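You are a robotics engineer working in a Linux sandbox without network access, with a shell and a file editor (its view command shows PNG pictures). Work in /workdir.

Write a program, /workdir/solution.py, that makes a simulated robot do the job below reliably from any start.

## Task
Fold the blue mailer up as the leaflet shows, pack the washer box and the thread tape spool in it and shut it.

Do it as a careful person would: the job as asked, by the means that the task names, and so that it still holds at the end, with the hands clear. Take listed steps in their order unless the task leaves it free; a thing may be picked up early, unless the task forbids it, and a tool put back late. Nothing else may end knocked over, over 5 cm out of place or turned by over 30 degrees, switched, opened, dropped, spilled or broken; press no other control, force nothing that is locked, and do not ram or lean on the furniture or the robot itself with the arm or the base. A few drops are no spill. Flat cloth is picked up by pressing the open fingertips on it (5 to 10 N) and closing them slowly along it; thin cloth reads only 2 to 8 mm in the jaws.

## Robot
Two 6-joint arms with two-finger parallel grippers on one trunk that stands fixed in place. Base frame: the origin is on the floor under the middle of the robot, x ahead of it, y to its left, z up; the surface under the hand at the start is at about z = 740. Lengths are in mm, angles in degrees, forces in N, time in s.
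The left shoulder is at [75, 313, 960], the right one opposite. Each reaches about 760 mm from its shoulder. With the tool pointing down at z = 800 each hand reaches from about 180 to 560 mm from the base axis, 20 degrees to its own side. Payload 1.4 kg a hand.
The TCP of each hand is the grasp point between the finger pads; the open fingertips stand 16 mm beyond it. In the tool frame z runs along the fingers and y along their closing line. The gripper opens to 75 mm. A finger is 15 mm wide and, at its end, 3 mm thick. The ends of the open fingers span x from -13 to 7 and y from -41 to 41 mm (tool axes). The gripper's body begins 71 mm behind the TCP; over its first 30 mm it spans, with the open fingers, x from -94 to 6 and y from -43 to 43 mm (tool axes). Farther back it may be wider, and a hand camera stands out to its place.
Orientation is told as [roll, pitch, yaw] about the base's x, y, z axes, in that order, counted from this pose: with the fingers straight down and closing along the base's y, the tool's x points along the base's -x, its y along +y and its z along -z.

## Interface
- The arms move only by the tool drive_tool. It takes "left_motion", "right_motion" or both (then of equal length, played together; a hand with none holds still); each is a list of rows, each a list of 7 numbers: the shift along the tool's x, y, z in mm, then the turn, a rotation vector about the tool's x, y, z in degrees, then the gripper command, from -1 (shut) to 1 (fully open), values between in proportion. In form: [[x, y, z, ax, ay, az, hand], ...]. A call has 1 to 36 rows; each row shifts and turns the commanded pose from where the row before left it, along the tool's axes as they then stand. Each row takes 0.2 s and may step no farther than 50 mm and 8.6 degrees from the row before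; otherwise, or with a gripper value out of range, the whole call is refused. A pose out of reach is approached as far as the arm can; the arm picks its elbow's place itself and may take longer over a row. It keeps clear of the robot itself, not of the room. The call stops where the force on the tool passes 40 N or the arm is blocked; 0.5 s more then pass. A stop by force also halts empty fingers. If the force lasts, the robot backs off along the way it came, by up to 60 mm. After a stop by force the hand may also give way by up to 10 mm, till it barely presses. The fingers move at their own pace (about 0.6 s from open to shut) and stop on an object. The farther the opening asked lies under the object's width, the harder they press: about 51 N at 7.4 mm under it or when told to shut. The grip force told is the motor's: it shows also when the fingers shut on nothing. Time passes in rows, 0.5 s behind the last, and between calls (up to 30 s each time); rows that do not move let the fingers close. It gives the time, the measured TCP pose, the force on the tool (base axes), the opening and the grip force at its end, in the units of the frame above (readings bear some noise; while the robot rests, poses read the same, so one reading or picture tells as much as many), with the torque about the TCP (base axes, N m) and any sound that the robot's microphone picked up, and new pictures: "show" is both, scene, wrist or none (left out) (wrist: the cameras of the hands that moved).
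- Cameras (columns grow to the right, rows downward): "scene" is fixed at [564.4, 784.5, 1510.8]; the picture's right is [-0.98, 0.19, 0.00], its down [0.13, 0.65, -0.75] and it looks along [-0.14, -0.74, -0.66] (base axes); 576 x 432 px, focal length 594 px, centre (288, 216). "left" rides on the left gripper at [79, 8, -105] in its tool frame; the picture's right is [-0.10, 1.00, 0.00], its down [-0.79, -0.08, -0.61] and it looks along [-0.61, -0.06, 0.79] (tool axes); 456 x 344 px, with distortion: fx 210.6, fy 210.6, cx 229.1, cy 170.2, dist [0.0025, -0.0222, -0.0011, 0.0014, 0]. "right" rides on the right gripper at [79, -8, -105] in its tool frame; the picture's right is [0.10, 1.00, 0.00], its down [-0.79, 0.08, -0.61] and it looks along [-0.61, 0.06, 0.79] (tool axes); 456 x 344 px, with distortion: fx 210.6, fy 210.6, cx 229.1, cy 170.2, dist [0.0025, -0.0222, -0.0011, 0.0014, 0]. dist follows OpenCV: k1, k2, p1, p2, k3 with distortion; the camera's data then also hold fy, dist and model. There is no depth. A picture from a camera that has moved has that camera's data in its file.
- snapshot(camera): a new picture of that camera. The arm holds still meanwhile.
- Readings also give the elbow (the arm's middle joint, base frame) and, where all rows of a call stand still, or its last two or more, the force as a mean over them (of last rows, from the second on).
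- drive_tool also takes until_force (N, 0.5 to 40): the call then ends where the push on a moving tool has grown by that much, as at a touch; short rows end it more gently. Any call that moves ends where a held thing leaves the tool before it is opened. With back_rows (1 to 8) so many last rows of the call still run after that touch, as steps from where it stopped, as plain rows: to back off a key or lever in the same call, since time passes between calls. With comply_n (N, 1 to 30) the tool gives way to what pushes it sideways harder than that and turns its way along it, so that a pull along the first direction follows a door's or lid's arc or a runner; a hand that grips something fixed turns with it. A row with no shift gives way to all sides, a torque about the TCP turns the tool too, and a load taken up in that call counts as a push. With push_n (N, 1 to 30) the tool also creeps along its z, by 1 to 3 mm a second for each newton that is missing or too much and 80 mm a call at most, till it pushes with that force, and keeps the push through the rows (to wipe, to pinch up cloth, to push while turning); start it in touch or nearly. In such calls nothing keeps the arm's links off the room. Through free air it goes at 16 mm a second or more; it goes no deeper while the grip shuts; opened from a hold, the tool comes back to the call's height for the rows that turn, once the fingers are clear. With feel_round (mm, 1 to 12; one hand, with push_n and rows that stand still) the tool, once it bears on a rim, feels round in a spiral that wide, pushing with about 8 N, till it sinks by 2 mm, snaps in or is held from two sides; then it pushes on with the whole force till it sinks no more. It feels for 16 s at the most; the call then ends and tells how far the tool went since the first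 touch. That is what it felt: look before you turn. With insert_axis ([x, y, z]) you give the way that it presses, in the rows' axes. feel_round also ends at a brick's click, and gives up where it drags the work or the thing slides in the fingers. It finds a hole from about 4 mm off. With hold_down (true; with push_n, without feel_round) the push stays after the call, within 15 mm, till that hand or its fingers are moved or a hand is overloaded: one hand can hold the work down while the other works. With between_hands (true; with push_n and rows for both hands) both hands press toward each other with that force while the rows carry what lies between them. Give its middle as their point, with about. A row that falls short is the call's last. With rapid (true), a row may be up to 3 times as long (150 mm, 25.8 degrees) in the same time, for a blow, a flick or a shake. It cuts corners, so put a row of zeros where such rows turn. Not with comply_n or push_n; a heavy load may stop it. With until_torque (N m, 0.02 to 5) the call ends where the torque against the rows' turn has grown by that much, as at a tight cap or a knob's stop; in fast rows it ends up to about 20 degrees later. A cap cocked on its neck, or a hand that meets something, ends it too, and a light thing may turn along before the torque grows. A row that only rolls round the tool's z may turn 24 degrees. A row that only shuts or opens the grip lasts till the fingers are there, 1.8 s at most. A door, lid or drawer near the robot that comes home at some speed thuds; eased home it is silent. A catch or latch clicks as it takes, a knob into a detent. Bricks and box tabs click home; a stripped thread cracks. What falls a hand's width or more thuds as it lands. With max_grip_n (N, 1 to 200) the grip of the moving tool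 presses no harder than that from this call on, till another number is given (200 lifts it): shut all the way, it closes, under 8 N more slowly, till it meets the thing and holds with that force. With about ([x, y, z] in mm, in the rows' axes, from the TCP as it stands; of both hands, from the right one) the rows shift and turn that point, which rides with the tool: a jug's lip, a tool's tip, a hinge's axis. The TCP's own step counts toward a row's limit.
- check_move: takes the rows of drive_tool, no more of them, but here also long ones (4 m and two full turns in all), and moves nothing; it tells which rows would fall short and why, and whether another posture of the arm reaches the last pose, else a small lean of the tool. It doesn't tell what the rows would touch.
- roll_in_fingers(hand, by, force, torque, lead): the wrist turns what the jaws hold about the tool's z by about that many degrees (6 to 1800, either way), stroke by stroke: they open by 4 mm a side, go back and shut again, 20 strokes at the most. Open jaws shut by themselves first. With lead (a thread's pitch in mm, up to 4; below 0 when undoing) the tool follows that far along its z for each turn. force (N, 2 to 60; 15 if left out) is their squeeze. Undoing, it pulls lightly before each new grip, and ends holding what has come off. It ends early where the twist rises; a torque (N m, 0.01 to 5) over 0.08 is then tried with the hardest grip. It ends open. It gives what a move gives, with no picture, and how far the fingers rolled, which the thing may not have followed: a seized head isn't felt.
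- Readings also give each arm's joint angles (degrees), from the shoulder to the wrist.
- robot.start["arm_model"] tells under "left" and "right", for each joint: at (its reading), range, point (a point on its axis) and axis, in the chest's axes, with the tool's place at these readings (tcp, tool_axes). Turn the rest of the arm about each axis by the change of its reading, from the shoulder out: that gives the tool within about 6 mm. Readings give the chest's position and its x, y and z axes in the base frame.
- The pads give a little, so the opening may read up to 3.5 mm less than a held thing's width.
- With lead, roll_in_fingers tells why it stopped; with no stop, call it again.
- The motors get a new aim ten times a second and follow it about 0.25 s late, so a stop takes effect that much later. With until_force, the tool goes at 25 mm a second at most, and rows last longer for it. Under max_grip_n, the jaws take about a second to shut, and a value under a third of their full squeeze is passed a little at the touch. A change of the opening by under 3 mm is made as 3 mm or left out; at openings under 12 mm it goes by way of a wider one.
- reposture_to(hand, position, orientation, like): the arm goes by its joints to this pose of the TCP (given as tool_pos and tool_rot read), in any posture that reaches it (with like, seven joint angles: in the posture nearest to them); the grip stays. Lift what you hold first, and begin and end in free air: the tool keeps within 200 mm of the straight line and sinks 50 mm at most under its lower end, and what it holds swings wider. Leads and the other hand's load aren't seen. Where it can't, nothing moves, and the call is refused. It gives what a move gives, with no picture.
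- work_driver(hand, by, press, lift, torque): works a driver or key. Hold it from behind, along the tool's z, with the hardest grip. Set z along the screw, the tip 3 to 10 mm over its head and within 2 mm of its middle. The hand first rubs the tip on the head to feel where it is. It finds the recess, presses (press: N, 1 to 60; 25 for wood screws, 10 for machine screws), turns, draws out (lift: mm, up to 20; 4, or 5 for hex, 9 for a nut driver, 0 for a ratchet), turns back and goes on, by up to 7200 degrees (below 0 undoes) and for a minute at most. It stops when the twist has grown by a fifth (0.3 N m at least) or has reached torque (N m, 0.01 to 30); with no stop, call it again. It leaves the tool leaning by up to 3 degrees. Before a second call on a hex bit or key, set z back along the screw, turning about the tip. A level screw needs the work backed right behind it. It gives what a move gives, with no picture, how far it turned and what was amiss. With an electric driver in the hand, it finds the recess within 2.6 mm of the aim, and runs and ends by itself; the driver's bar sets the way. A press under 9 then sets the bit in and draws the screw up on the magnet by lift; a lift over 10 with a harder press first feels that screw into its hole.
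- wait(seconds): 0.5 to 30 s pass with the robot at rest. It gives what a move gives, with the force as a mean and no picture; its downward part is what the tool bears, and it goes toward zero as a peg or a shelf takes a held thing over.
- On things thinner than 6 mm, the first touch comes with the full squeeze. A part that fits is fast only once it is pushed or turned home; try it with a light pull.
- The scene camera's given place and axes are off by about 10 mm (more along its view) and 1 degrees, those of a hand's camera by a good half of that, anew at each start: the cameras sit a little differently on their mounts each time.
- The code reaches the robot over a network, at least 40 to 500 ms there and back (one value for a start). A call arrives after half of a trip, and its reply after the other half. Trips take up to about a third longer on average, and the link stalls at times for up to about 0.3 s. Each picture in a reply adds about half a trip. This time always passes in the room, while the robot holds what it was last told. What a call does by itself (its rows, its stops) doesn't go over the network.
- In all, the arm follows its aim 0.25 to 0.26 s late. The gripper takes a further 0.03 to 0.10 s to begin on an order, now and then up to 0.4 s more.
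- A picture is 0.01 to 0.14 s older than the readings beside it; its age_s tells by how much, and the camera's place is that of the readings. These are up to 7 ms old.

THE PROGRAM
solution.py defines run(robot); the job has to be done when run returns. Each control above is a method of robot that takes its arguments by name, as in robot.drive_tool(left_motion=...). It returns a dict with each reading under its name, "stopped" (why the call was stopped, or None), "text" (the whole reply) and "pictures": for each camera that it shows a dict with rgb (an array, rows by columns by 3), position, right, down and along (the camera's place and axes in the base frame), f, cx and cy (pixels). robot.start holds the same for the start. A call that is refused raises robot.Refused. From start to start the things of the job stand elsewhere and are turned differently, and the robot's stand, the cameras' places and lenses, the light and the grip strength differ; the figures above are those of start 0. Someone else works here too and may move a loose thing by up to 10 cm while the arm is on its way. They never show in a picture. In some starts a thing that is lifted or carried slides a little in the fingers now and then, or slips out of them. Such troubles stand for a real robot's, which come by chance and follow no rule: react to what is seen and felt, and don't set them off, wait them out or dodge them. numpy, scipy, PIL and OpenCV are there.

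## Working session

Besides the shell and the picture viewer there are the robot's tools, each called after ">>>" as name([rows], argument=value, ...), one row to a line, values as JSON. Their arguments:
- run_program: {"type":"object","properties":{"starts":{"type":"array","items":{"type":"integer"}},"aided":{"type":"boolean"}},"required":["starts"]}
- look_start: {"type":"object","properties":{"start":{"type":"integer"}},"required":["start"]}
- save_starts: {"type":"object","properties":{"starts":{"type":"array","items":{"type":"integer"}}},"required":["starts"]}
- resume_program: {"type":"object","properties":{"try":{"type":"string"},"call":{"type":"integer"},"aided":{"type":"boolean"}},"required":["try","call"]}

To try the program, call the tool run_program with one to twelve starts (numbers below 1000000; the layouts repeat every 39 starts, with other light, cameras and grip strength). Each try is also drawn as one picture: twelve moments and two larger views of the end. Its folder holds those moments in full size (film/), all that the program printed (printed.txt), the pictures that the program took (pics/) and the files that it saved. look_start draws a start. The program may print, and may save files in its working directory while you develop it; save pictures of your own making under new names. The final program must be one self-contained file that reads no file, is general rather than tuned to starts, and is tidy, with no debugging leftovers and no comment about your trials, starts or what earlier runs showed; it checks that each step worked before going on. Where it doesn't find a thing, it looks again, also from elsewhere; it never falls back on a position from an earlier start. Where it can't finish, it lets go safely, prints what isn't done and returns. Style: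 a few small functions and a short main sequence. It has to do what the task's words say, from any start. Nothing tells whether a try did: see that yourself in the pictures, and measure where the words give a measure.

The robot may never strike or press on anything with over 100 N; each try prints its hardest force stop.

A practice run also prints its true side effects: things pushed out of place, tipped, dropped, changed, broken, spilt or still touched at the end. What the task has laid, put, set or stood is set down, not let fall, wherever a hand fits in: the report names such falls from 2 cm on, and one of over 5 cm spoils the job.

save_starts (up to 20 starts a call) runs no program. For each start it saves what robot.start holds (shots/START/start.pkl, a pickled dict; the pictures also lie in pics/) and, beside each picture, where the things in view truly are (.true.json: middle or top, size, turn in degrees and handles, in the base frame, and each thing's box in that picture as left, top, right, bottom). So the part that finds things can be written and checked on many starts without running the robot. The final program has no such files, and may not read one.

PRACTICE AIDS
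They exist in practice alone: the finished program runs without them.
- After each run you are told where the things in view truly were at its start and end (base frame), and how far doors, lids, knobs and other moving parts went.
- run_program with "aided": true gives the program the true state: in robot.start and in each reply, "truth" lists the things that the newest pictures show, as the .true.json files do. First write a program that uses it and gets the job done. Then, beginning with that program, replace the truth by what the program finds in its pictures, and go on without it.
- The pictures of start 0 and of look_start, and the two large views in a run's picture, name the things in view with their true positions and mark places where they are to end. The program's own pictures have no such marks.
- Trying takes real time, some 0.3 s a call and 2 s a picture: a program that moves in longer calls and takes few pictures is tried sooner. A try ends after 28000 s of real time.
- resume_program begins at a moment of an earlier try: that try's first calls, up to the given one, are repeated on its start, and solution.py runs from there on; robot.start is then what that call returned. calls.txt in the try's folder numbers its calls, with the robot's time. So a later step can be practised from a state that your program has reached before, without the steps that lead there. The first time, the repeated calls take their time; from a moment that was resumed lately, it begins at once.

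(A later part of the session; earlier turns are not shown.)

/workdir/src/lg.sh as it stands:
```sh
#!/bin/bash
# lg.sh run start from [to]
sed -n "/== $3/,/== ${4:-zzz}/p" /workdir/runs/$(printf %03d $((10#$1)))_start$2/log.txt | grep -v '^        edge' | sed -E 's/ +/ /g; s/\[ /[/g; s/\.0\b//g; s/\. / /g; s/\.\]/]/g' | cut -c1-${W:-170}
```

>>> run_program(starts=[4,36,18,8,29], aided=true)

```text
start 4: the program ran to its end; ended at 639 s after 275 calls; force stops 1, the hardest at 40 N; side effects: none; picture: runs/057_start4/film.png
truly, at the start (base frame, mm): blue mailer middle [519.0, -269.0, 741.0], turned 121.0 degrees; washer box middle [595.0, 117.0, 749.0], turned 22.0 degrees; blue mailer inside top [515.0, -271.0, 743.0], turned 121.0 degrees; thread tape spool middle [679.0, -20.0, 748.0], turned 55.0 degrees; blue mailer right lid wing middle [327.0, -271.0, 741.0], turned to 0.0 degrees (shut 90.0, open 0.0); blue mailer right back ear middle [393.0, -218.0, 741.0], turned to 0.0 degrees (shut 90.0, open 0.0); blue mailer lid middle [378.0, -354.0, 741.0], turned to -0.0 degrees (shut 90.0, open 0.0); blue mailer tuck flap middle [312.0, -395.0, 741.0], turned to -0.0 degrees (shut 90.0, open 0.0); blue mailer back wall middle [448.0, -312.0, 741.0], turned to -0.0 degrees (shut 90.0, open 0.0); blue mailer right outer wall middle [458.0, -168.0, 741.0], turned to -0.0 degrees (shut 90.0, open 0.0); blue mailer right wall top middle [441.0, -141.0, 741.0], turned to 0.0 degrees (shut 90.0, open 0.0); blue mailer right inner wall middle [424.0, -114.0, 741.0], turned to 0.0 degrees (shut 90.0, open 0.0); blue mailer left lid wing middle [429.0, -438.0, 741.0], turned to 0.0 degrees (shut 90.0, open 0.0); blue mailer left back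 ear middle [505.0, -404.0, 741.0], turned to 0.0 degrees (shut 90.0, open 0.0); blue mailer right front ear middle [532.0, -134.0, 741.0], turned to -0.0 degrees (shut 90.0, open 0.0); blue mailer front wall middle [589.0, -226.0, 741.0], turned to 0.0 degrees (shut 90.0, open 0.0)
truly, at the end (base frame, mm): blue mailer middle [417.0, -99.0, 741.0], turned -104.0 degrees; washer box middle [724.0, 282.0, 749.0], turned -1.0 degrees; blue mailer inside top [421.0, -100.0, 743.0], turned -104.0 degrees; thread tape spool middle [704.0, 162.0, 748.0], turned 83.0 degrees; blue mailer right lid wing middle [467.0, -213.0, 851.0], turned to -1.4 degrees (shut 90.0, open 0.0); blue mailer right front ear middle [364.0, -172.0, 772.0], turned to 95.1 degrees (shut 90.0, open 0.0); blue mailer right inner wall middle [374.0, -276.0, 744.0], turned to 0.8 degrees (shut 90.0, open 0.0); blue mailer left inner wall middle [444.0, 9.0, 810.0], turned to 76.2 degrees (shut 90.0, open 0.0); blue mailer left wall top middle [448.0, 27.0, 787.0], turned to 11.9 degrees (shut 90.0, open 0.0); blue mailer right wall top middle [381.0, -245.0, 742.0], turned to 0.7 degrees (shut 90.0, open 0.0); blue mailer right outer wall middle [389.0, -214.0, 742.0], turned to 0.8 degrees (shut 90.0, open 0.0); blue mailer right back ear middle [431.0, -190.0, 773.0], turned to 90.4 degrees (shut 90.0, open 0.0); blue mailer left front ear middle [404.0, -8.0, 772.0], turned to 88.0 degrees (shut 90.0, open 0.0); blue mailer left outer wall middle [443.0, 6.0, 763.0], turned to 46.9 degrees (shut 90.0, open 0.0); blue mailer left lid wing middle [513.0, -22.0, 851.0], turned to -0.7 degrees (shut 90.0, open 0.0); blue mailer left back ear middle [472.0, -25.0, 773.0], turned to 87.9 degrees (shut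 90.0, open 0.0)
truly, parts that move: blue mailer right lid wing turns from 90 (shut) to 0 (open) degrees: 0 at the start, -1.5 to 1.3 on the way, -1.4 at the end; blue mailer right back ear turns from 90 (shut) to 0 (open) degrees: 0 at the start, -3.6 to 153.9 on the way, 90.4 at the end; blue mailer lid turns from 90 (shut) to 0 (open) degrees: -0 at the start, -2.1 to 0.6 on the way, -1.1 at the end; blue mailer tuck flap turns from 90 (shut) to 0 (open) degrees: -0 at the start, -0 to 0.6 on the way, 0.4 at the end; blue mailer back wall turns from 90 (shut) to 0 (open) degrees: -0 at the start, -0 to 137.5 on the way, 79.8 at the end; blue mailer right outer wall turns from 90 (shut) to 0 (open) degrees: -0 at the start, -0 to 8.3 on the way, 0.8 at the end; blue mailer right wall top turns from 90 (shut) to 0 (open) degrees: 0 at the start, -0.2 to 3.3 on the way, 0.7 at the end; blue mailer right inner wall turns from 90 (shut) to 0 (open) degrees: 0 at the start, 0 to 2.6 on the way, 0.8 at the end
TROUBLE fold_ear stopped in row 24 (left hand): the force on the tool passed its limit at 40 N (the readings are from after the stop); the commanded pose is now the measured one
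TROUBLE fold_ear an ear doesn't stay in
TROUBLE fold_side the tabs haven't clicked home
TROUBLE fold_side the tabs haven't clicked home
TROUBLE fold_side the tabs haven't clicked home
TROUBLE fold_side the tabs haven't clicked home
FAILED sideL the tabs haven't clicked home

start 36: the program ran to its end; ended at 296 s after 116 calls; force stops 3, the hardest at 40 N; side effects: none; picture: runs/057_start36/film.png
truly, at the start (base frame, mm): blue mailer middle [421.0, -81.0, 741.0], turned -70.0 degrees; washer box middle [493.0, 200.0, 749.0], turned 89.0 degrees; blue mailer inside top [425.0, -80.0, 743.0], turned -70.0 degrees; thread tape spool middle [637.0, 143.0, 748.0], turned 47.0 degrees; blue mailer left inner wall middle [359.0, 90.0, 741.0], turned to 0.0 degrees (shut 90.0, open 0.0); blue mailer left wall top middle [370.0, 60.0, 741.0], turned to 0.0 degrees (shut 90.0, open 0.0); blue mailer front wall middle [344.0, -109.0, 741.0], turned to 0.0 degrees (shut 90.0, open 0.0); blue mailer left outer wall middle [381.0, 30.0, 741.0], turned to -0.0 degrees (shut 90.0, open 0.0); blue mailer right front ear middle [382.0, -211.0, 741.0], turned to -0.0 degrees (shut 90.0, open 0.0); blue mailer left back ear middle [461.0, 49.0, 741.0], turned to 0.0 degrees (shut 90.0, open 0.0); blue mailer left front ear middle [308.0, -7.0, 741.0], turned to -0.0 degrees (shut 90.0, open 0.0); blue mailer right outer wall middle [461.0, -191.0, 741.0], turned to -0.0 degrees (shut 90.0, open 0.0); blue mailer left lid wing middle [543.0, 68.0, 741.0], turned to 0.0 degrees (shut 90.0, open 0.0); blue mailer right wall top middle [472.0, -222.0, 741.0], turned to 0.0 degrees (shut 90.0, open 0.0); blue mailer back wall middle [499.0, -52.0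, 741.0], turned to -0.0 degrees (shut 90.0, open 0.0); blue mailer right inner wall middle [483.0, -252.0, 741.0], turned to 0.0 degrees (shut 90.0, open 0.0)
truly, at the end (base frame, mm): blue mailer middle [260.0, 7.0, 741.0], turned -118.0 degrees; washer box middle [618.0, 307.0, 749.0], turned -179.0 degrees; blue mailer inside top [264.0, 5.0, 743.0], turned -118.0 degrees; thread tape spool middle [681.0, 209.0, 748.0], turned 97.0 degrees; blue mailer right lid wing middle [279.0, -114.0, 851.0], turned to 0.3 degrees (shut 90.0, open 0.0); blue mailer left lid wing middle [367.0, 61.0, 852.0], turned to 12.6 degrees (shut 90.0, open 0.0); blue mailer left inner wall middle [345.0, 167.0, 742.0], turned to 0.3 degrees (shut 90.0, open 0.0); blue mailer tuck flap middle [337.0, -34.0, 927.0], turned to 0.4 degrees (shut 90.0, open 0.0); blue mailer left wall top middle [330.0, 139.0, 742.0], turned to 0.2 degrees (shut 90.0, open 0.0); blue mailer left front ear middle [258.0, 131.0, 769.0], turned to -1.0 degrees (shut 90.0, open 0.0); blue mailer right back ear middle [262.0, -117.0, 769.0], turned to 0.1 degrees (shut 90.0, open 0.0); blue mailer lid middle [325.0, -28.0, 850.0], turned to 0.4 degrees (shut 90.0, open 0.0); blue mailer left back ear middle [361.0, 76.0, 769.0], turned to 5.1 degrees (shut 90.0, open 0.0); blue mailer left outer wall middle [315.0, 111.0, 741.0], turned to -0.0 degrees (shut 90.0, open 0.0); blue mailer back wall middle [313.0, -21.0, 770.0], turned to 79.7 degrees (shut 90.0, open 0.0); blue mailer right outer wall middle [206.0, -97.0, 742.0], turned to 0.5 degrees (shut 90.0, open 0.0)
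truly, parts that move: blue mailer left inner wall turns from 90 (shut) to 0 (open) degrees: 0 at the start, 0 to 0.4 on the way, 0.3 at the end; blue mailer left wall top turns from 90 (shut) to 0 (open) degrees: 0 at the start, -0.2 to 0.2 on the way, 0.2 at the end; blue mailer front wall turns from 90 (shut) to 0 (open) degrees: 0 at the start, 0 to 138.1 on the way, 79 at the end; blue mailer left outer wall turns from 90 (shut) to 0 (open) degrees: -0 at the start, -0 to 2.5 on the way, -0 at the end; blue mailer right front ear turns from 90 (shut) to 0 (open) degrees: -0 at the start, -4.7 to 0.3 on the way, -0.8 at the end; blue mailer left back ear turns from 90 (shut) to 0 (open) degrees: 0 at the start, -6.2 to 17.1 on the way, 5.1 at the end; blue mailer left front ear turns from 90 (shut) to 0 (open) degrees: -0 at the start, -4.7 to 0.3 on the way, -1 at the end; blue mailer right outer wall turns from 90 (shut) to 0 (open) degrees: -0 at the start, -0 to 2.7 on the way, 0.5 at the end
TROUBLE fold_ear the front wall wasn't caught
TROUBLE fold_ear stopped in row 33 (left hand): the force on the tool passed its limit at 40 N (the readings are from after the stop); the commanded pose is now the measured one
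TROUBLE fold_ear stopped in row 33 (left hand): the force on the tool passed its limit at 40 N (the readings are from after the stop); the commanded pose is now the measured one
TROUBLE fold_ear stopped in row 34 (left hand): the force on the tool passed its limit at 40 N (the readings are from after the stop); the commanded pose is now the measured one
FAILED earRF stopped in row 34 (left hand): the force on the tool passed its limit at 40 N (the readings are from after the stop); the commanded pose is now the measured one

start 18: the program ran to its end; ended at 577 s after 231 calls; force stops 0; side effects: none; picture: runs/057_start18/film.png
truly, at the start (base frame, mm): blue mailer middle [421.0, -96.0, 741.0], turned -135.0 degrees; washer box middle [581.0, 189.0, 749.0], turned 152.0 degrees; blue mailer inside top [424.0, -99.0, 743.0], turned -135.0 degrees; thread tape spool middle [665.0, 78.0, 748.0], turned 45.0 degrees; blue mailer right front ear middle [287.0, -115.0, 741.0], turned to -0.0 degrees (shut 90.0, open 0.0); blue mailer right outer wall middle [338.0, -179.0, 741.0], turned to -0.0 degrees (shut 90.0, open 0.0); blue mailer right wall top middle [315.0, -202.0, 741.0], turned to 0.0 degrees (shut 90.0, open 0.0); blue mailer front wall middle [363.0, -37.0, 741.0], turned to 0.0 degrees (shut 90.0, open 0.0); blue mailer right inner wall middle [293.0, -224.0, 741.0], turned to 0.0 degrees (shut 90.0, open 0.0); blue mailer right back ear middle [402.0, -230.0, 741.0], turned to 0.0 degrees (shut 90.0, open 0.0); blue mailer back wall middle [480.0, -155.0, 741.0], turned to -0.0 degrees (shut 90.0, open 0.0); blue mailer left front ear middle [440.0, 39.0, 741.0], turned to -0.0 degrees (shut 90.0, open 0.0); blue mailer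 left outer wall middle [504.0, -13.0, 741.0], turned to -0.0 degrees (shut 90.0, open 0.0); blue mailer right lid wing middle [468.0, -282.0, 741.0], turned to 0.0 degrees (shut 90.0, open 0.0); blue mailer lid middle [537.0, -212.0, 741.0], turned to -0.0 degrees (shut 90.0, open 0.0); blue mailer left back ear middle [556.0, -77.0, 741.0], turned to 0.0 degrees (shut 90.0, open 0.0)
truly, at the end (base frame, mm): blue mailer middle [409.0, -40.0, 741.0], turned -96.0 degrees; washer box middle [594.0, 219.0, 749.0], turned 171.0 degrees; blue mailer inside top [413.0, -40.0, 743.0], turned -96.0 degrees; thread tape spool middle [665.0, 78.0, 748.0], turned 45.0 degrees; blue mailer right inner wall middle [389.0, -220.0, 744.0], turned to 0.9 degrees (shut 90.0, open 0.0); blue mailer left inner wall middle [422.0, 70.0, 807.0], turned to 78.3 degrees (shut 90.0, open 0.0); blue mailer right front ear middle [366.0, -118.0, 772.0], turned to 95.6 degrees (shut 90.0, open 0.0); blue mailer left wall top middle [424.0, 91.0, 786.0], turned to 17.1 degrees (shut 90.0, open 0.0); blue mailer right lid wing middle [473.0, -146.0, 851.0], turned to -1.4 degrees (shut 90.0, open 0.0); blue mailer right wall top middle [393.0, -188.0, 742.0], turned to 0.8 degrees (shut 90.0, open 0.0); blue mailer right outer wall middle [396.0, -156.0, 742.0], turned to 0.7 degrees (shut 90.0, open 0.0); blue mailer right back ear middle [435.0, -128.0, 773.0], turned to 89.6 degrees (shut 90.0, open 0.0); blue mailer left front ear middle [385.0, 49.0, 772.0], turned to 89.3 degrees (shut 90.0, open 0.0); blue mailer left outer wall middle [422.0, 69.0, 762.0], turned to 44.9 degrees (shut 90.0, open 0.0); blue mailer left lid wing middle [494.0, 50.0, 851.0], turned to 0.8 degrees (shut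 90.0, open 0.0); blue mailer left back ear middle [455.0, 46.0, 773.0], turned to 78.3 degrees (shut 90.0, open 0.0)
truly, parts that move: blue mailer right front ear turns from 90 (shut) to 0 (open) degrees: -0 at the start, -4.3 to 162.7 on the way, 95.6 at the end; blue mailer right outer wall turns from 90 (shut) to 0 (open) degrees: -0 at the start, -0 to 8.1 on the way, 0.7 at the end; blue mailer right wall top turns from 90 (shut) to 0 (open) degrees: 0 at the start, -0.2 to 3.4 on the way, 0.8 at the end; blue mailer front wall turns from 90 (shut) to 0 (open) degrees: 0 at the start, 0 to 137.9 on the way, 82.1 at the end; blue mailer right inner wall turns from 90 (shut) to 0 (open) degrees: 0 at the start, 0 to 2.7 on the way, 0.9 at the end; blue mailer right back ear turns from 90 (shut) to 0 (open) degrees: 0 at the start, -3.7 to 153.2 on the way, 89.6 at the end; blue mailer back wall turns from 90 (shut) to 0 (open) degrees: -0 at the start, -0 to 137.5 on the way, 79.8 at the end; blue mailer left front ear turns from 90 (shut) to 0 (open) degrees: -0 at the start, -4.3 to 152.8 on the way, 89.3 at the end
TROUBLE fold_ear an ear doesn't stay in
TROUBLE fold_side the tabs haven't clicked home
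TROUBLE fold_side the tabs haven't clicked home
TROUBLE fold_side the tabs haven't clicked home
TROUBLE fold_side the tabs haven't clicked home
FAILED sideL the tabs haven't clicked home

start 8: the program ran to its end; ended at 720 s after 280 calls; force stops 0; side effects: none; picture: runs/057_start8/film.png
truly, at the start (base frame, mm): blue mailer middle [454.0, -163.0, 741.0], turned 119.0 degrees; washer box middle [559.0, 99.0, 749.0], turned -47.0 degrees; blue mailer inside top [451.0, -165.0, 743.0], turned 119.0 degrees; thread tape spool middle [618.0, -4.0, 748.0], turned 59.0 degrees; blue mailer lid middle [311.0, -243.0, 741.0], turned to -0.0 degrees (shut 90.0, open 0.0); blue mailer back wall middle [382.0, -203.0, 741.0], turned to -0.0 degrees (shut 90.0, open 0.0); blue mailer tuck flap middle [244.0, -282.0, 741.0], turned to -0.0 degrees (shut 90.0, open 0.0); blue mailer right lid wing middle [262.0, -158.0, 741.0], turned to 0.0 degrees (shut 90.0, open 0.0); blue mailer left lid wing middle [359.0, -329.0, 741.0], turned to 0.0 degrees (shut 90.0, open 0.0); blue mailer right back ear middle [330.0, -108.0, 741.0], turned to 0.0 degrees (shut 90.0, open 0.0); blue mailer left back ear middle [437.0, -297.0, 741.0], turned to 0.0 degrees (shut 90.0, open 0.0); blue mailer right outer wall middle [397.0, -60.0, 741.0], turned to -0.0 degrees (shut 90.0, open 0.0); blue mailer left outer wall middle [512.0, -265.0, 741.0], turned to -0.0 degrees (shut 90.0, open 0.0); blue mailer right wall top middle [381.0, -32.0, 741.0], turned to 0.0 degrees (shut 90.0, open 0.0); blue mailer left wall top middle [528.0, -293.0, 741.0], turned to 0.0 degrees (shut 90.0, open 0.0); blue mailer right inner wall middle [365.0, -4.0, 741.0],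 turned to 0.0 degrees (shut 90.0, open 0.0)
truly, at the end (base frame, mm): blue mailer middle [421.0, -17.0, 741.0], turned -94.0 degrees; washer box middle [622.0, 235.0, 749.0], turned -7.0 degrees; blue mailer inside top [425.0, -17.0, 743.0], turned -94.0 degrees; thread tape spool middle [708.0, 175.0, 748.0], turned 67.0 degrees; blue mailer left inner wall middle [429.0, 90.0, 807.0], turned to 79.0 degrees (shut 90.0, open 0.0); blue mailer left wall top middle [430.0, 112.0, 787.0], turned to 18.4 degrees (shut 90.0, open 0.0); blue mailer right inner wall middle [408.0, -198.0, 744.0], turned to 0.8 degrees (shut 90.0, open 0.0); blue mailer right front ear middle [381.0, -98.0, 772.0], turned to 92.0 degrees (shut 90.0, open 0.0); blue mailer right lid wing middle [489.0, -120.0, 851.0], turned to -1.4 degrees (shut 90.0, open 0.0); blue mailer right wall top middle [410.0, -166.0, 742.0], turned to 0.8 degrees (shut 90.0, open 0.0); blue mailer left front ear middle [393.0, 71.0, 772.0], turned to 90.0 degrees (shut 90.0, open 0.0); blue mailer right outer wall middle [413.0, -134.0, 742.0], turned to 0.9 degrees (shut 90.0, open 0.0); blue mailer left outer wall middle [429.0, 91.0, 763.0], turned to 47.1 degrees (shut 90.0, open 0.0); blue mailer right back ear middle [451.0, -109.0, 773.0], turned to 77.7 degrees (shut 90.0, open 0.0); blue mailer left lid wing middle [502.0, 76.0, 851.0], turned to 1.2 degrees (shut 90.0, open 0.0); blue mailer left back ear middle [462.0, 65.0, 773.0], turned to 91.8 degrees (shut 90.0, open 0.0)
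truly, parts that move: blue mailer lid turns from 90 (shut) to 0 (open) degrees: -0 at the start, -1.2 to 0.5 on the way, -1 at the end; blue mailer back wall turns from 90 (shut) to 0 (open) degrees: -0 at the start, -0 to 137.6 on the way, 79.9 at the end; blue mailer tuck flap turns from 90 (shut) to 0 (open) degrees: -0 at the start, -0 to 0.4 on the way, 0.1 at the end; blue mailer right lid wing turns from 90 (shut) to 0 (open) degrees: 0 at the start, -1.5 to 0.4 on the way, -1.4 at the end; blue mailer left lid wing turns from 90 (shut) to 0 (open) degrees: 0 at the start, -3.6 to 8.3 on the way, 1.2 at the end; blue mailer right back ear turns from 90 (shut) to 0 (open) degrees: 0 at the start, -4.3 to 150.6 on the way, 77.7 at the end; blue mailer left back ear turns from 90 (shut) to 0 (open) degrees: 0 at the start, -1.2 to 154.9 on the way, 91.8 at the end; blue mailer right outer wall turns from 90 (shut) to 0 (open) degrees: -0 at the start, -0 to 8 on the way, 0.9 at the end
TROUBLE fold_ear an ear doesn't stay in
TROUBLE fold_side the tabs haven't clicked home
TROUBLE fold_side the tabs haven't clicked home
TROUBLE fold_side the tabs haven't clicked home
TROUBLE fold_side the tabs haven't clicked home
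FAILED sideL the tabs haven't clicked home

start 29: the program ran to its end; ended at 556 s after 465 calls; force stops 0; side effects: none; picture: runs/057_start29/film.png
truly, at the start (base frame, mm): blue mailer middle [482.0, -197.0, 741.0], turned -167.0 degrees; washer box middle [586.0, 65.0, 749.0], turned 23.0 degrees; blue mailer inside top [483.0, -201.0, 743.0], turned -167.0 degrees; thread tape spool middle [645.0, -26.0, 748.0], turned 52.0 degrees; blue mailer right wall top middle [336.0, -231.0, 741.0], turned to 0.0 degrees (shut 90.0, open 0.0); blue mailer right inner wall middle [305.0, -239.0, 741.0], turned to 0.0 degrees (shut 90.0, open 0.0); blue mailer right outer wall middle [368.0, -224.0, 741.0], turned to -0.0 degrees (shut 90.0, open 0.0); blue mailer right front ear middle [357.0, -142.0, 741.0], turned to -0.0 degrees (shut 90.0, open 0.0); blue mailer right back ear middle [395.0, -301.0, 741.0], turned to 0.0 degrees (shut 90.0, open 0.0); blue mailer front wall middle [463.0, -116.0, 741.0], turned to 0.0 degrees (shut 90.0, open 0.0); blue mailer right lid wing middle [425.0, -380.0, 741.0], turned to 0.0 degrees (shut 90.0, open 0.0); blue mailer back wall middle [501.0, -278.0, 741.0], turned to -0.0 degrees (shut 90.0, open 0.0); blue mailer lid middle [520.0, -357.0, 741.0], turned to -0.0 degrees (shut 90.0, open 0.0); blue mailer left outer wall middle [596.0, -169.0, 741.0], turned to -0.0 degrees (shut 90.0, open 0.0); blue mailer left front ear middle [569.0, -92.0, 741.0], turned to -0.0 degrees (shut 90.0, open 0.0); blue mailer left back ear middle [607.0, -251.0, 741.0], turned to 0.0 degrees (shut 90.0, open 0.0)
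truly, at the end (base frame, mm): blue mailer middle [482.0, -197.0, 741.0], turned -167.0 degrees; washer box middle [586.0, 65.0, 749.0], turned 23.0 degrees; blue mailer inside top [483.0, -201.0, 743.0], turned -167.0 degrees; thread tape spool middle [620.0, -10.0, 748.0], turned 52.0 degrees; blue mailer right wall top middle [336.0, -231.0, 741.0], turned to 0.0 degrees (shut 90.0, open 0.0); blue mailer right inner wall middle [305.0, -239.0, 741.0], turned to 0.0 degrees (shut 90.0, open 0.0); blue mailer right outer wall middle [368.0, -224.0, 741.0], turned to -0.0 degrees (shut 90.0, open 0.0); blue mailer right back ear middle [395.0, -301.0, 741.0], turned to 0.0 degrees (shut 90.0, open 0.0); blue mailer right front ear middle [357.0, -142.0, 741.0], turned to -0.0 degrees (shut 90.0, open 0.0); blue mailer right lid wing middle [425.0, -380.0, 741.0], turned to 0.0 degrees (shut 90.0, open 0.0); blue mailer back wall middle [501.0, -278.0, 741.0], turned to -0.0 degrees (shut 90.0, open 0.0); blue mailer front wall middle [463.0, -116.0, 741.0], turned to 0.0 degrees (shut 90.0, open 0.0); blue mailer lid middle [520.0, -357.0, 741.0], turned to -0.0 degrees (shut 90.0, open 0.0); blue mailer tuck flap middle [538.0, -432.0, 741.0], turned to -0.0 degrees (shut 90.0, open 0.0); blue mailer left back ear middle [607.0, -251.0, 741.0], turned to 0.0 degrees (shut 90.0, open 0.0); blue mailer left outer wall middle [596.0, -169.0, 741.0], turned to -0.0 degrees (shut 90.0, open 0.0)
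truly, parts that move: blue mailer right wall top turns from 90 (shut) to 0 (open) degrees: 0 at the start, 0 to 0 on the way, 0 at the end; blue mailer right inner wall turns from 90 (shut) to 0 (open) degrees: 0 at the start, 0 to 0 on the way, 0 at the end; blue mailer right outer wall turns from 90 (shut) to 0 (open) degrees: -0 at the start, -0 to -0 on the way, -0 at the end; blue mailer right front ear turns from 90 (shut) to 0 (open) degrees: -0 at the start, -0 to -0 on the way, -0 at the end; blue mailer right back ear turns from 90 (shut) to 0 (open) degrees: 0 at the start, 0 to 0 on the way, 0 at the end; blue mailer front wall turns from 90 (shut) to 0 (open) degrees: 0 at the start, 0 to 0 on the way, 0 at the end; blue mailer right lid wing turns from 90 (shut) to 0 (open) degrees: 0 at the start, 0 to 0 on the way, 0 at the end; blue mailer back wall turns from 90 (shut) to 0 (open) degrees: -0 at the start, -0 to -0 on the way, -0 at the end
TROUBLE clear_way the hand can't get round the thread tape spool
TROUBLE clear_way the hand can't get round the thread tape spool
TROUBLE clear_way the hand can't get round the thread tape spool
TROUBLE clear_way the hand can't get round the thread tape spool
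FAILED clearS the hand can't get round the thread tape spool
```

```bash
cd /workdir; F='s/ (flap|Rw|Lw|Ro|Rt|Ri)=[-0-9?]*//g'; W=200 src/lg.sh 57 18 earRF | sed -E "$F" | cut -c1-140 | head -90
```

```text
== earRF (call 58)
 #61 take_front_wall:1009 t169 l p[-25 -65 38] e[-1.1 4.1 2.4] o2.7
 LOOK 62 take_front_wall:1014 cpu 0.7 est [406.7 -16.3 -91.4] front=87 back=77
 true [402, -19, 742] -92 t0 front=87 back=76
 #63 fold_ear:1041 t176 r p[56 -43 17] e[-0.1 -8.9 -2.9] o0
 #65 fold_ear:1044 t187 r p[192 -61 149] e[-0.9 -1.1 -1.2] o74.5
 LOOK 66 fold_ear:1045 cpu 1.1 est [409.1 -18.1 -91 ] front=86 back=77 Rfe=99
 true [402, -18, 741] -91 t0 front=87 back=76 Rfe=96
== earRB (call 65)
 #67 fold_ear:1041 t195 r p[57 39 16] e[0.2 4 1.8] o0
 #69 fold_ear:1044 t207 r p[191 -60 150] e[-0.2 0.8 0.2] o75
 LOOK 70 fold_ear:1045 cpu 1.1 est [407.5 -18.1 -91.3] front=86 back=75 Rfe=99 Rbe=93 Lt=3 Lfe=-3
 true [401, -18, 741] -92 t0 front=87 back=73 Rfe=96 Rbe=90
== earLF (call 69)
 #71 let_go:979 t214 l p[-188 -54 151] e[0.6 1.1 0.9] o74.7
 LOOK 73 take_front_wall:1007 cpu 1.5 est [405.4 -16.6 -91.1] front=82 back=74 Rfe=99 Rbe=91
 true [401, -18, 741] -92 t0 front=87? back=73? Rfe=96 Rbe=90
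 #74 take_front_wall:1009 t221 r p[44 -57 37] e[-2.9 3.9 1.7] o2.5
 LOOK 75 take_front_wall:1014 cpu 0.9 est [402.9 -16.3 -91.7] front=87 back=73 Rfe=99 Rbe=89
 true [398, -18, 742] -92 t0 front=87 back=73 Rfe=96 Rbe=90
 #76 fold_ear:1041 t228 l p[-58 -39 18] e[-0.7 -5.2 -1.9] o0
 #78 fold_ear:1044 t240 l p[-188 -54 149] e[-0.3 -0.8 -0.5] o74.9
 LOOK 79 fold_ear:1045 cpu 1 est [404.6 -18.2 -92.2] front=87 back=73 Rfe=98 Rbe=88 Lfe=93
 true [398, -20, 741] -93 t0 front=87 back=72 Rfe=95 Rbe=90 Lfe=90
== earLB (call 78)
 #80 fold_ear:1041 t248 l p[-59 38 13] e[-2.9 1.7 -2.7] o0
 #82 fold_ear:1044 t260 l p[-188 -53 150] e[0.4 0.7 0.1] o75
 LOOK 83 fold_ear:1045 cpu 1.1 est [402.2 -18.8 -92.2] front=88 back=73 Rfe=98 Rbe=87 Lfe=93 Lbe=55
 true [397, -21, 741] -93 t0 front=87 back=72 Rfe=95 Rbe=90 Lfe=90 Lbe=88
TROUBLE fold_ear an ear doesn't stay in
 #84 get_clear:1458 t264 r p[82 -56 134] e[-0.2 2.3 1.7] o26.4
 #85 get_clear:1459 t267 r p[192 -52 148] e[0.5 -0.7 -2.1] o75
 LOOK 87 attempt:1467 cpu 1.5 est [401.8 -19.3 -92.3] front=82 back=73 Rfe=99 Rbe=89 Lfe=93 Lbe=55
 true [397, -21, 741] -93 t0 front=82? back=72? Rfe=95 Rbe=90 Lfe=90 Lbe=88
 #88 take_front_wall:1009 t276 r p[44 -54 39] e[-0.6 2.3 3.9] o2.5
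 LOOK 89 take_front_wall:1014 cpu 0.9 est [401.6 -19 -91.9] front=87 back=73 Rfe=98 Rbe=88 Lfe=93 Lbe=55
 true [396, -20, 742] -92 t0 front=87 back=72 Rfe=95 Rbe=90 Lfe=90 Lbe=88
 #90 fold_ear:1041 t284 l p[-60 38 14] e[-3.1 3 -1.7] o0
 #92 fold_ear:1044 t295 l p[-191 -52 150] e[-0.4 -0.7 -0.1] o74.9
 LOOK 93 fold_ear:1045 cpu 1.1 est [401.6 -19.8 -92 ] front=87 back=73 Rfe=98 Rbe=88 Lfe=93 Lbe=86
 true [396, -22, 741] -93 t0 front=87 back=72 Rfe=95 Rbe=90 Lfe=90 Lbe=88
== sideL (call 92)
 #94 raise_side:1069 t298 r p[53 -54 57] e[0.3 2 2.8] o2.5
 #95 raise_side:1070 t300 l p[-186 -3 47] e[-0.6 -1 0.8] o0
 #96 raise_side:1072 t302 r p[45 -54 39] e[-0.1 1.2 3.4] o2.5
 #97 raise_side:1073 t304 l p[-100 -1 86] e[0.4 -0.2 0.8] o54.1
 #98 fold_side:1132 t307 l p[-67 3 56] e[0.5 3.5 4 ] o48.1
 #99 let_go:979 t312 r p[191 -51 150] e[-0.7 -0.3 0.2] o74.7
 #100 hold_upright:1093 t318 r p[63 2 60] e[1.4 0.6 -0.5] o47.3
 true [398, -23, 741] -93 t0 front=86 back=73? Rfe=100 Rbe=95 Lo=90 Lt=68 Li=27 Lfe=90 Lbe=96
 #102 fold_side:1138 t320 l p[-75 6 41] e[3.9 6 9.9] o21.9
 #103 pinch_side:1102 t321 l p[-68 4 6] e[-0.4 3.8 1.8] o39
 true [398, -23, 741] -93 t0 front=86 back=78 Rfe=101 Rbe=96 Lo=88 Lt=61 Li=89 Lfe=90 Lbe=89
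 #105 pinch_side:1104 t324 l p[-77 2 12] e[5.6 1.8 0.3] o19.8
 true [396, -22, 745] -92 t2 front=86 back=79 Rfe=105 Rbe=98 Lo=89 Lt=59 Li=110 Lfe=89 Lbe=89
 #107 pinch_side:1107 t325 l p[-80 2 13] e[2.6 1.9 0.8] o13.5
 true [396, -22, 745] -92 t2 front=86 back=79 Rfe=106 Rbe=98 Lo=90 Lt=58 Li=117 Lfe=90 Lbe=90
 #109 pinch_side:1107 t327 l p[-82 1 12] e[0.6 1.3 0.1] o8.9
 true [396, -22, 744] -92 t2 front=86 back=80 Rfe=106 Rbe=98 Lo=90 Lt=58 Li=121 Lfe=90 Lbe=90
 #111 pinch_side:1108 t329 l p[-84 -2 5] e[-0.7 -2.3 -6.8] o8.7
 true [395, -22, 741] -92 t0 front=86 back=80 Rfe=104 Rbe=96 Lo=90 Lt=59 Li=120 Lfe=90 Lbe=90
 #114 pinch_side:1111 t334 l p[-82 -0 9] e[0.8 -0.3 -2.6] o18.1
 true [395, -22, 742] -92 t0 front=86 back=80 Rfe=104 Rbe=97 Lo=90 Lt=56 Li=118 Lfe=90 Lbe=90
 #116 pinch_side:1112 t336 l p[-81 -0 87] e[1.9 -0.2 0.6] o59.9
 true [396, -20, 742] -92 t0 front=86 back=80? Rfe=102 Rbe=96 Lo=52 Lt=39 Li=71 Lfe=90 Lbe=85
 #118 pinch_side:1113 t339 l p[-190 -53 149] e[-0.8 -0.2 -1.1] o73
 true [396, -20, 741] -92 t0 front=86 back=80 Rfe=102 Rbe=96 Lo=52? Lt=39 Li=71 Lfe=90? Lbe=85?
 #120 press_side:1121 t345 l p[-83 -6 58] e[-2.4 -6.4 -3.2] o0
 #122 press_side:1123 t353 l p[-189 -50 152] e[0.2 2.3 1.7] o74.7
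 #123 fold_side:1142 t358 r p[191 -48 153] e[-0.2 2.7 3.4] o74.9
 LOOK 125 fold_side:1145 cpu 1.4 est [401.6 -19.9 -91.7] front=82 back=81 Rfe=98 Rbe=89 Lo=53 Lt=47 Li=62 Lfe=92 Lbe=86
 true [396, -20, 741] -92 t0 front=86? back=81? Rfe=96 Rbe=90 Lo=52 Lt=39 Li=71 Lfe=90 Lbe=88
TROUBLE fold_side the tabs haven't clicked home
 #126 get_clear:1458 t362 r p[228 -64 247] e[0.4 -1.7 -1.1] o74.9
 #127 get_clear:1459 t363 r p[190 -56 148] e[-0.1 -3.1 -1.6] o74.9
 #128 get_clear:1458 t366 l p[-227 -61 245] e[0.2 -1.2 -1.5] o74.7
 #129 get_clear:1459 t367 l p[-190 -52 151] e[0.5 -1.7 0.7] o74.7
 LOOK 131 attempt:1467 cpu 1.5 est [400.8 -20.3 -91.7] front=82 back=81 Rfe=99 Rbe=90 Lo=53 Lt=48 Li=62 Lfe=92 Lbe=86
 true [396, -20, 741] -92 t0 front=82? back=80? Rfe=96 Rbe=90 Lo=52 Lt=39 Li=71 Lfe=90 Lbe=88
 #132 take_front_wall:1009 t375 r p[44 -52 36] e[0 4.4 0.9] o2.5
 LOOK 133 take_front_wall:1014 cpu 0.8 est [402.6 -19 -92 ] front=87 back=79 Rfe=99 Rbe=88 Lo=53 Lt=49 Li=63 Lfe=92 Lbe=86
 true [398, -18, 742] -92 t0 front=87 back=78 Rfe=96 Rbe=90 Lo=52? Lt=39 Li=71 Lfe=90 Lbe=88?
 #134 fold_side:1135 t380 l p[-76 5 55] e[-6.1 5.1 9.5] o45
 #135 let_go:979 t385 r p[190 -51 148] e[-0.5 -0.8 -2.3] o74.9
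 #136 hold_upright:1093 t390 r p[67 1 59] e[4.7 -1.1 -1.3] o48.1
 true [400, -21, 741] -93 t0 front=92 back=92? Rfe=96 Rbe=90 Lo=80 Lt=33 Li=81 Lfe=89 Lbe=150
 #138 fold_side:1138 t392 l p[-67 18 59] e[12.1 18.5 27.9] o34.2
 #139 pinch_side:1102 t394 l p[-60 27 53] e[7.6 26.8 48.8] o43.9
 true [412, -32, 741] -99 t0 front=92 back=92 Rfe=113 Rbe=90 Lo=85 Lt=5 Li=108 Lfe=89 Lbe=143
 #141 pinch_side:1104 t396 l p[-79 5 63] e[3.6 4.9 3.9] o22
```

```bash
cd /workdir/src; wc -l *.py; cat core.py
```

```text
  124 cell.py
  234 core.py
  120 dev.py
   60 dry.py
    7 lk.py
   77 model.py
  711 steps.py
   12 t1.py
    7 t10.py
    3 t11.py
    8 t2.py
   47 t3.py
   13 t4.py
    9 t5.py
   14 t6.py
   13 t7.py
    8 t8.py
    9 t9.py
   27 tv.py
  328 vision.py
    5 x1.py
    5 x2.py
 1841 total
import re
from contextlib import suppress
from copy import copy
from functools import cached_property
from itertools import product

import cv2
import numpy as np
from numpy.linalg import inv, norm
from scipy.spatial.transform import Rotation

TABLE = 740.0
UP = np.array([0, 0, 1.0])


# ---------------------------------------------------------------- geometry

def sin(degrees):
    return np.sin(np.radians(degrees))


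def cos(degrees):
    return np.cos(np.radians(degrees))


def unit(v):
    return np.asarray(v, float) / norm(v)


def turn(axis, degrees):
    return cv2.Rodrigues(np.radians(degrees) * np.asarray(axis, float))[0]


def rotvec(R):
    return Rotation.from_matrix(R).as_rotvec(degrees=True)


def frame(R=np.eye(3), p=(0, 0, 0)):
    T = np.eye(4)
    T[:3, :3], T[:3, 3] = R, p
    return T


def twist(v):
    """The frame shifted by v[:3] (mm) and turned by the rotation vector v[3:] (degrees)."""
    return frame(turn(v[3:], 1), v[:3])


def hinge(point, axis, degrees):
    """The turn about an axis through this point."""
    R = turn(axis, degrees)
    return frame(R, point - R @ point)


def flat(x, y, yaw):
    """A frame that lies on the table."""
    return frame(turn(UP, yaw), [x, y, TABLE])


def place(T):
    """x, y and yaw of a frame."""
    return np.array([T[0, 3], T[1, 3], np.degrees(np.arctan2(T[1, 0], T[0, 0]))])


def apply(T, points):
    return np.asarray(points, float) @ T[:3, :3].T + T[:3, 3]


def tilted(angle):
    """The direction that leans from the vertical toward x by this angle."""
    return np.array([sin(angle), 0, cos(angle)])


def pointing(z, x):
    """The orientation with the fingers along z and the camera's side toward x."""
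    z = unit(z)
    x = unit(x - z * np.dot(x, z))
    return np.c_[x, np.cross(z, x), z]


# ---------------------------------------------------------------- arms
# A side, of the robot or of the mailer, is 1 (right) or -1 (left).

NAME = {1: "right", -1: "left"}
JOINT_RANGE = np.array([[-148, 173], [-88, 118], [2, 175], [-88, 88], [2, 178], [-118, 118]], float)
JOINT_STIFFNESS = np.radians([80, 80, 80, 10, 10, 10]) * 1000      # N mm per degree
JOINT_LAG = np.array([.2, .65, .6, .3, .3, .35])                   # degrees that friction holds a joint back
TIP = frame(p=[0, 0, 16])                                          # the fingertips' frame in the tool's


def shoulder(side):
    return np.array([60, -300 * side, 960.])


def forward(side, q):
    """The fingertip frame at the joint angles q, and its Jacobian (mm and radians per radian)."""
    chain = (([0, 0, side], q[0], [20, 0, 0]), ([0, 1, 0], q[1], [0, 0, 264]),
             ([0, 1, 0], q[2] - 90, [245, 0, 60]), ([0, 1, 0], q[3], [74, 0, 0]),
             ([0, 0, -side], q[4] - 90, [0, 0, 0]), ([side, 0, 0], q[5], [182.3, 0, -44]))
    R, p, axes, points = np.eye(3), shoulder(side), [], []
    for axis, angle, link in chain:
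        axes.append(R @ axis)
        points.append(p)
        R = R @ turn(axis, angle)
        p = p + R @ link
    return frame(R @ [[0, 0, 1], [0, 1, 0], [-1, 0, 0]], p), np.c_[np.cross(axes, p - np.array(points)), axes].T


def inverse(side, T):
    """The joint angles that put the fingertip frame at T."""
    w, fore = apply(T, [-44, 0, -182.3]) - shoulder(side), np.hypot(245, 60)
    heading = np.degrees(np.arctan2(w[1], w[0]))
    R = turn(UP, -heading) @ T[:3, :3]
    pitch = 90 - np.degrees(np.arctan2(R[0, 2], -R[2, 2]))
    swing = np.degrees(np.arcsin(R[1, 2]))
    R = (turn([0, 1, 0], pitch) @ turn(UP, swing)).T @ R
    r, z = np.hypot(w[0], w[1]) - 20 - 74 * cos(pitch), w[2] + 74 * sin(pitch)
    bend = np.arccos(np.clip((r * r + z * z - 264 ** 2 - fore ** 2) / (2 * 264 * fore), -1, 1))
    lean = np.degrees(np.arctan2(r, z) - np.arctan2(fore * np.sin(bend), 264 + fore * np.cos(bend)))
    elbow = np.degrees(bend + np.arctan2(60, 245))
    return np.array([side * heading, lean, elbow, pitch - lean - elbow + 90, 90 - side * swing,
                     side * np.degrees(np.arctan2(R[2, 1], R[1, 1]))])


FINGER = np.array([[0, 2, 8, 16, 26, 36, 46, 56, 87],              # from the tip: distance, thickness, width
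                   [3, 3.4, 4.5, 5.9, 7.6, 11.6, 15.8, 20, 27], [10, 12, 18, 26, 35, 43, 52, 60, 78]]).T


def finger_parts(gap):
    """The fingers as convex sets of points in the fingertip frame."""
    sections = np.array([[[6, gap / 2, -d], [6, gap / 2 + thick, -d], [6 - wide, gap / 2 + d / 22, -d]]
                         for d, thick, wide in FINGER])
    return [sections[i:i + 2].reshape(-1, 3) * [1, s, 1] for i in range(len(FINGER) - 1) for s in (1, -1)]


BLOCKS = np.array([[[-94, -43, -117], [6, 43, -87]], [[-76, -30, -240], [-12, 30, -117]],      # palm, wrist, camera,
                   [[60, -18, -146], [100, 18, -110]], [[-20, -44, -16], [6, 44, 0]],          # open fingers
                   [[-45, -53, -46], [6, 53, -16]], [[-72, -60, -87], [6, 60, -46]]])
HAND = [np.array(list(product(*np.linspace(low, high, 3).T))) for low, high in BLOCKS[:3]]


def outside(points, low, high):
    """How far the nearest of these points lies outside a block."""
    return norm(points - np.clip(points, low, high), axis=1).min()


def leeway(side, T):
    """How many degrees, or their like, the arm keeps at T from its joints' ends, a stretched elbow and the trunk."""
    q, trunk = inverse(side, T), outside(apply(T, np.vstack(HAND)), [-90, -430, 815], [150, 430, 895])
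    return min(*(q - JOINT_RANGE[:, 0]), *(JOINT_RANGE[:, 1] - q), (q[2] - 22) / 2, (trunk - 40) / 2)


def clearance(T, points):
    """How far the open hand at T keeps from these points."""
    return min(outside(apply(inv(T), points), *block) for block in BLOCKS)


def camera_frame(picture):
    return frame(np.c_[picture["right"], picture["down"], picture["along"]], picture["position"])


class Aim:
    """Where the fingertips are to be, how far open, and the force and torque (N mm) that they are to exert."""

    def __init__(self, pose, gap, load=np.zeros(6), pace=30):
        self.pose, self.gap, self.load, self.pace = pose, gap, load, pace

    def shifted(self, by, pace=35):
        return Aim(frame(p=by) @ self.pose, self.gap, pace=pace)

    def backed(self, distance, pace=35):
        return self.shifted(-distance * self.pose[:3, 2], pace)

    def opened(self, gap):
        return Aim(self.pose, gap, pace=self.pace)


def aim(F, point, wrist, camera, gap=0, other=None, force=(0, 0, 0), torque=(0, 0, 0), pace=20):
    """An aim told in the frame F, which may be mirrored, by the directions in which wrist and camera lie.
    The point is between the fingertips or, given the direction of the other finger, at one of them."""
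    A = F[:3, :3]
    R, point = pointing(-A @ wrist, A @ camera), apply(F, point)
    if other is not None:
        point = point + R[:, 1] * np.sign(R[:, 1] @ A @ other) * gap / 2
    return Aim(frame(R, point), gap, np.r_[A @ force, np.linalg.det(A) * A @ torque], pace)


class Arm:
    """Turns aims into rows, making up for the joints' misreading, friction and softness."""

    def __init__(self, side, reply):
        self.side, self.name, self.errors, self.lead, self.cast = side, NAME[side], np.zeros(15), np.zeros(6), .31
        self.read(reply)
        self.restart(min(self.opening, 75))
        self.mount = self.told_mount = inv(self.reading) @ camera_frame(reply["pictures"][self.name])

    def read(self, reply):
        R = Rotation.from_euler("xyz", reply[self.name + "_tool_rot"], degrees=True).as_matrix()
        self.reading = frame(R @ np.diag([-1, 1, -1]), reply[self.name + "_tool_pos"]) @ TIP
        self.q, self.opening = inverse(self.side, self.reading), reply[self.name + "_opening"]

    def restart(self, gap, lead=0):
        """Goes on from where the arm is, which is commanded to be so far ahead."""
        self.command, self.wanted, self.aim = forward(self.side, self.q + lead)[0], self.q, Aim(self.pose(), gap)

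    def stand(self):
        """How the whole arm truly stands off its place."""
        return frame(p=shoulder(self.side)) @ twist(self.errors[6:12]) @ frame(p=-shoulder(self.side))

    def pose(self, q=None):
        return self.stand() @ forward(self.side, (self.q if q is None else q) + self.errors[:6])[0]

    def joints(self, pose):
        return np.clip(inverse(self.side, inv(self.stand()) @ pose) - self.errors[:6], *(JOINT_RANGE + [1, -1]).T)

    def count(self, aim):
        """How many rows the way to this aim takes."""
        way = inv(self.pose(self.wanted)) @ aim.pose
        turned = max(norm(rotvec(way[:3, :3])), *abs(self.joints(aim.pose) - self.wanted)[4:])
        return int(max(norm(way[:3, 3]) / aim.pace, turned / min(7, aim.pace / 2),
                       norm(aim.load[:3] - self.aim.load[:3]) / 3)) + 1

    def rows(self, aim, count):
        rows, ends = [], (np.r_[self.wanted, self.aim.load, self.aim.gap], np.r_[self.joints(aim.pose), aim.load, aim.gap])
        for q, load, gap in (np.split(v, [6, 12]) for v in np.linspace(*ends, count + 1)[1:]):
            self.lead = np.clip(self.lead + 4 * (q - self.wanted), -JOINT_LAG, JOINT_LAG)
            strain = forward(self.side, q)[1].T @ load / JOINT_STIFFNESS
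            step = TIP @ inv(self.command) @ forward(self.side, q + self.lead + strain)[0] @ inv(TIP)
            step = np.r_[step[:3, 3], rotvec(step[:3, :3])]
            step /= max(1, norm(step[:3]) / 49, norm(step[3:]) / 8.5)
            self.command, self.wanted = self.command @ inv(TIP) @ twist(step) @ TIP, q
            rows.append(np.r_[step, np.clip(gap / 37.5 - 1, -1, 1)].tolist())
        self.aim = aim
        return rows
```

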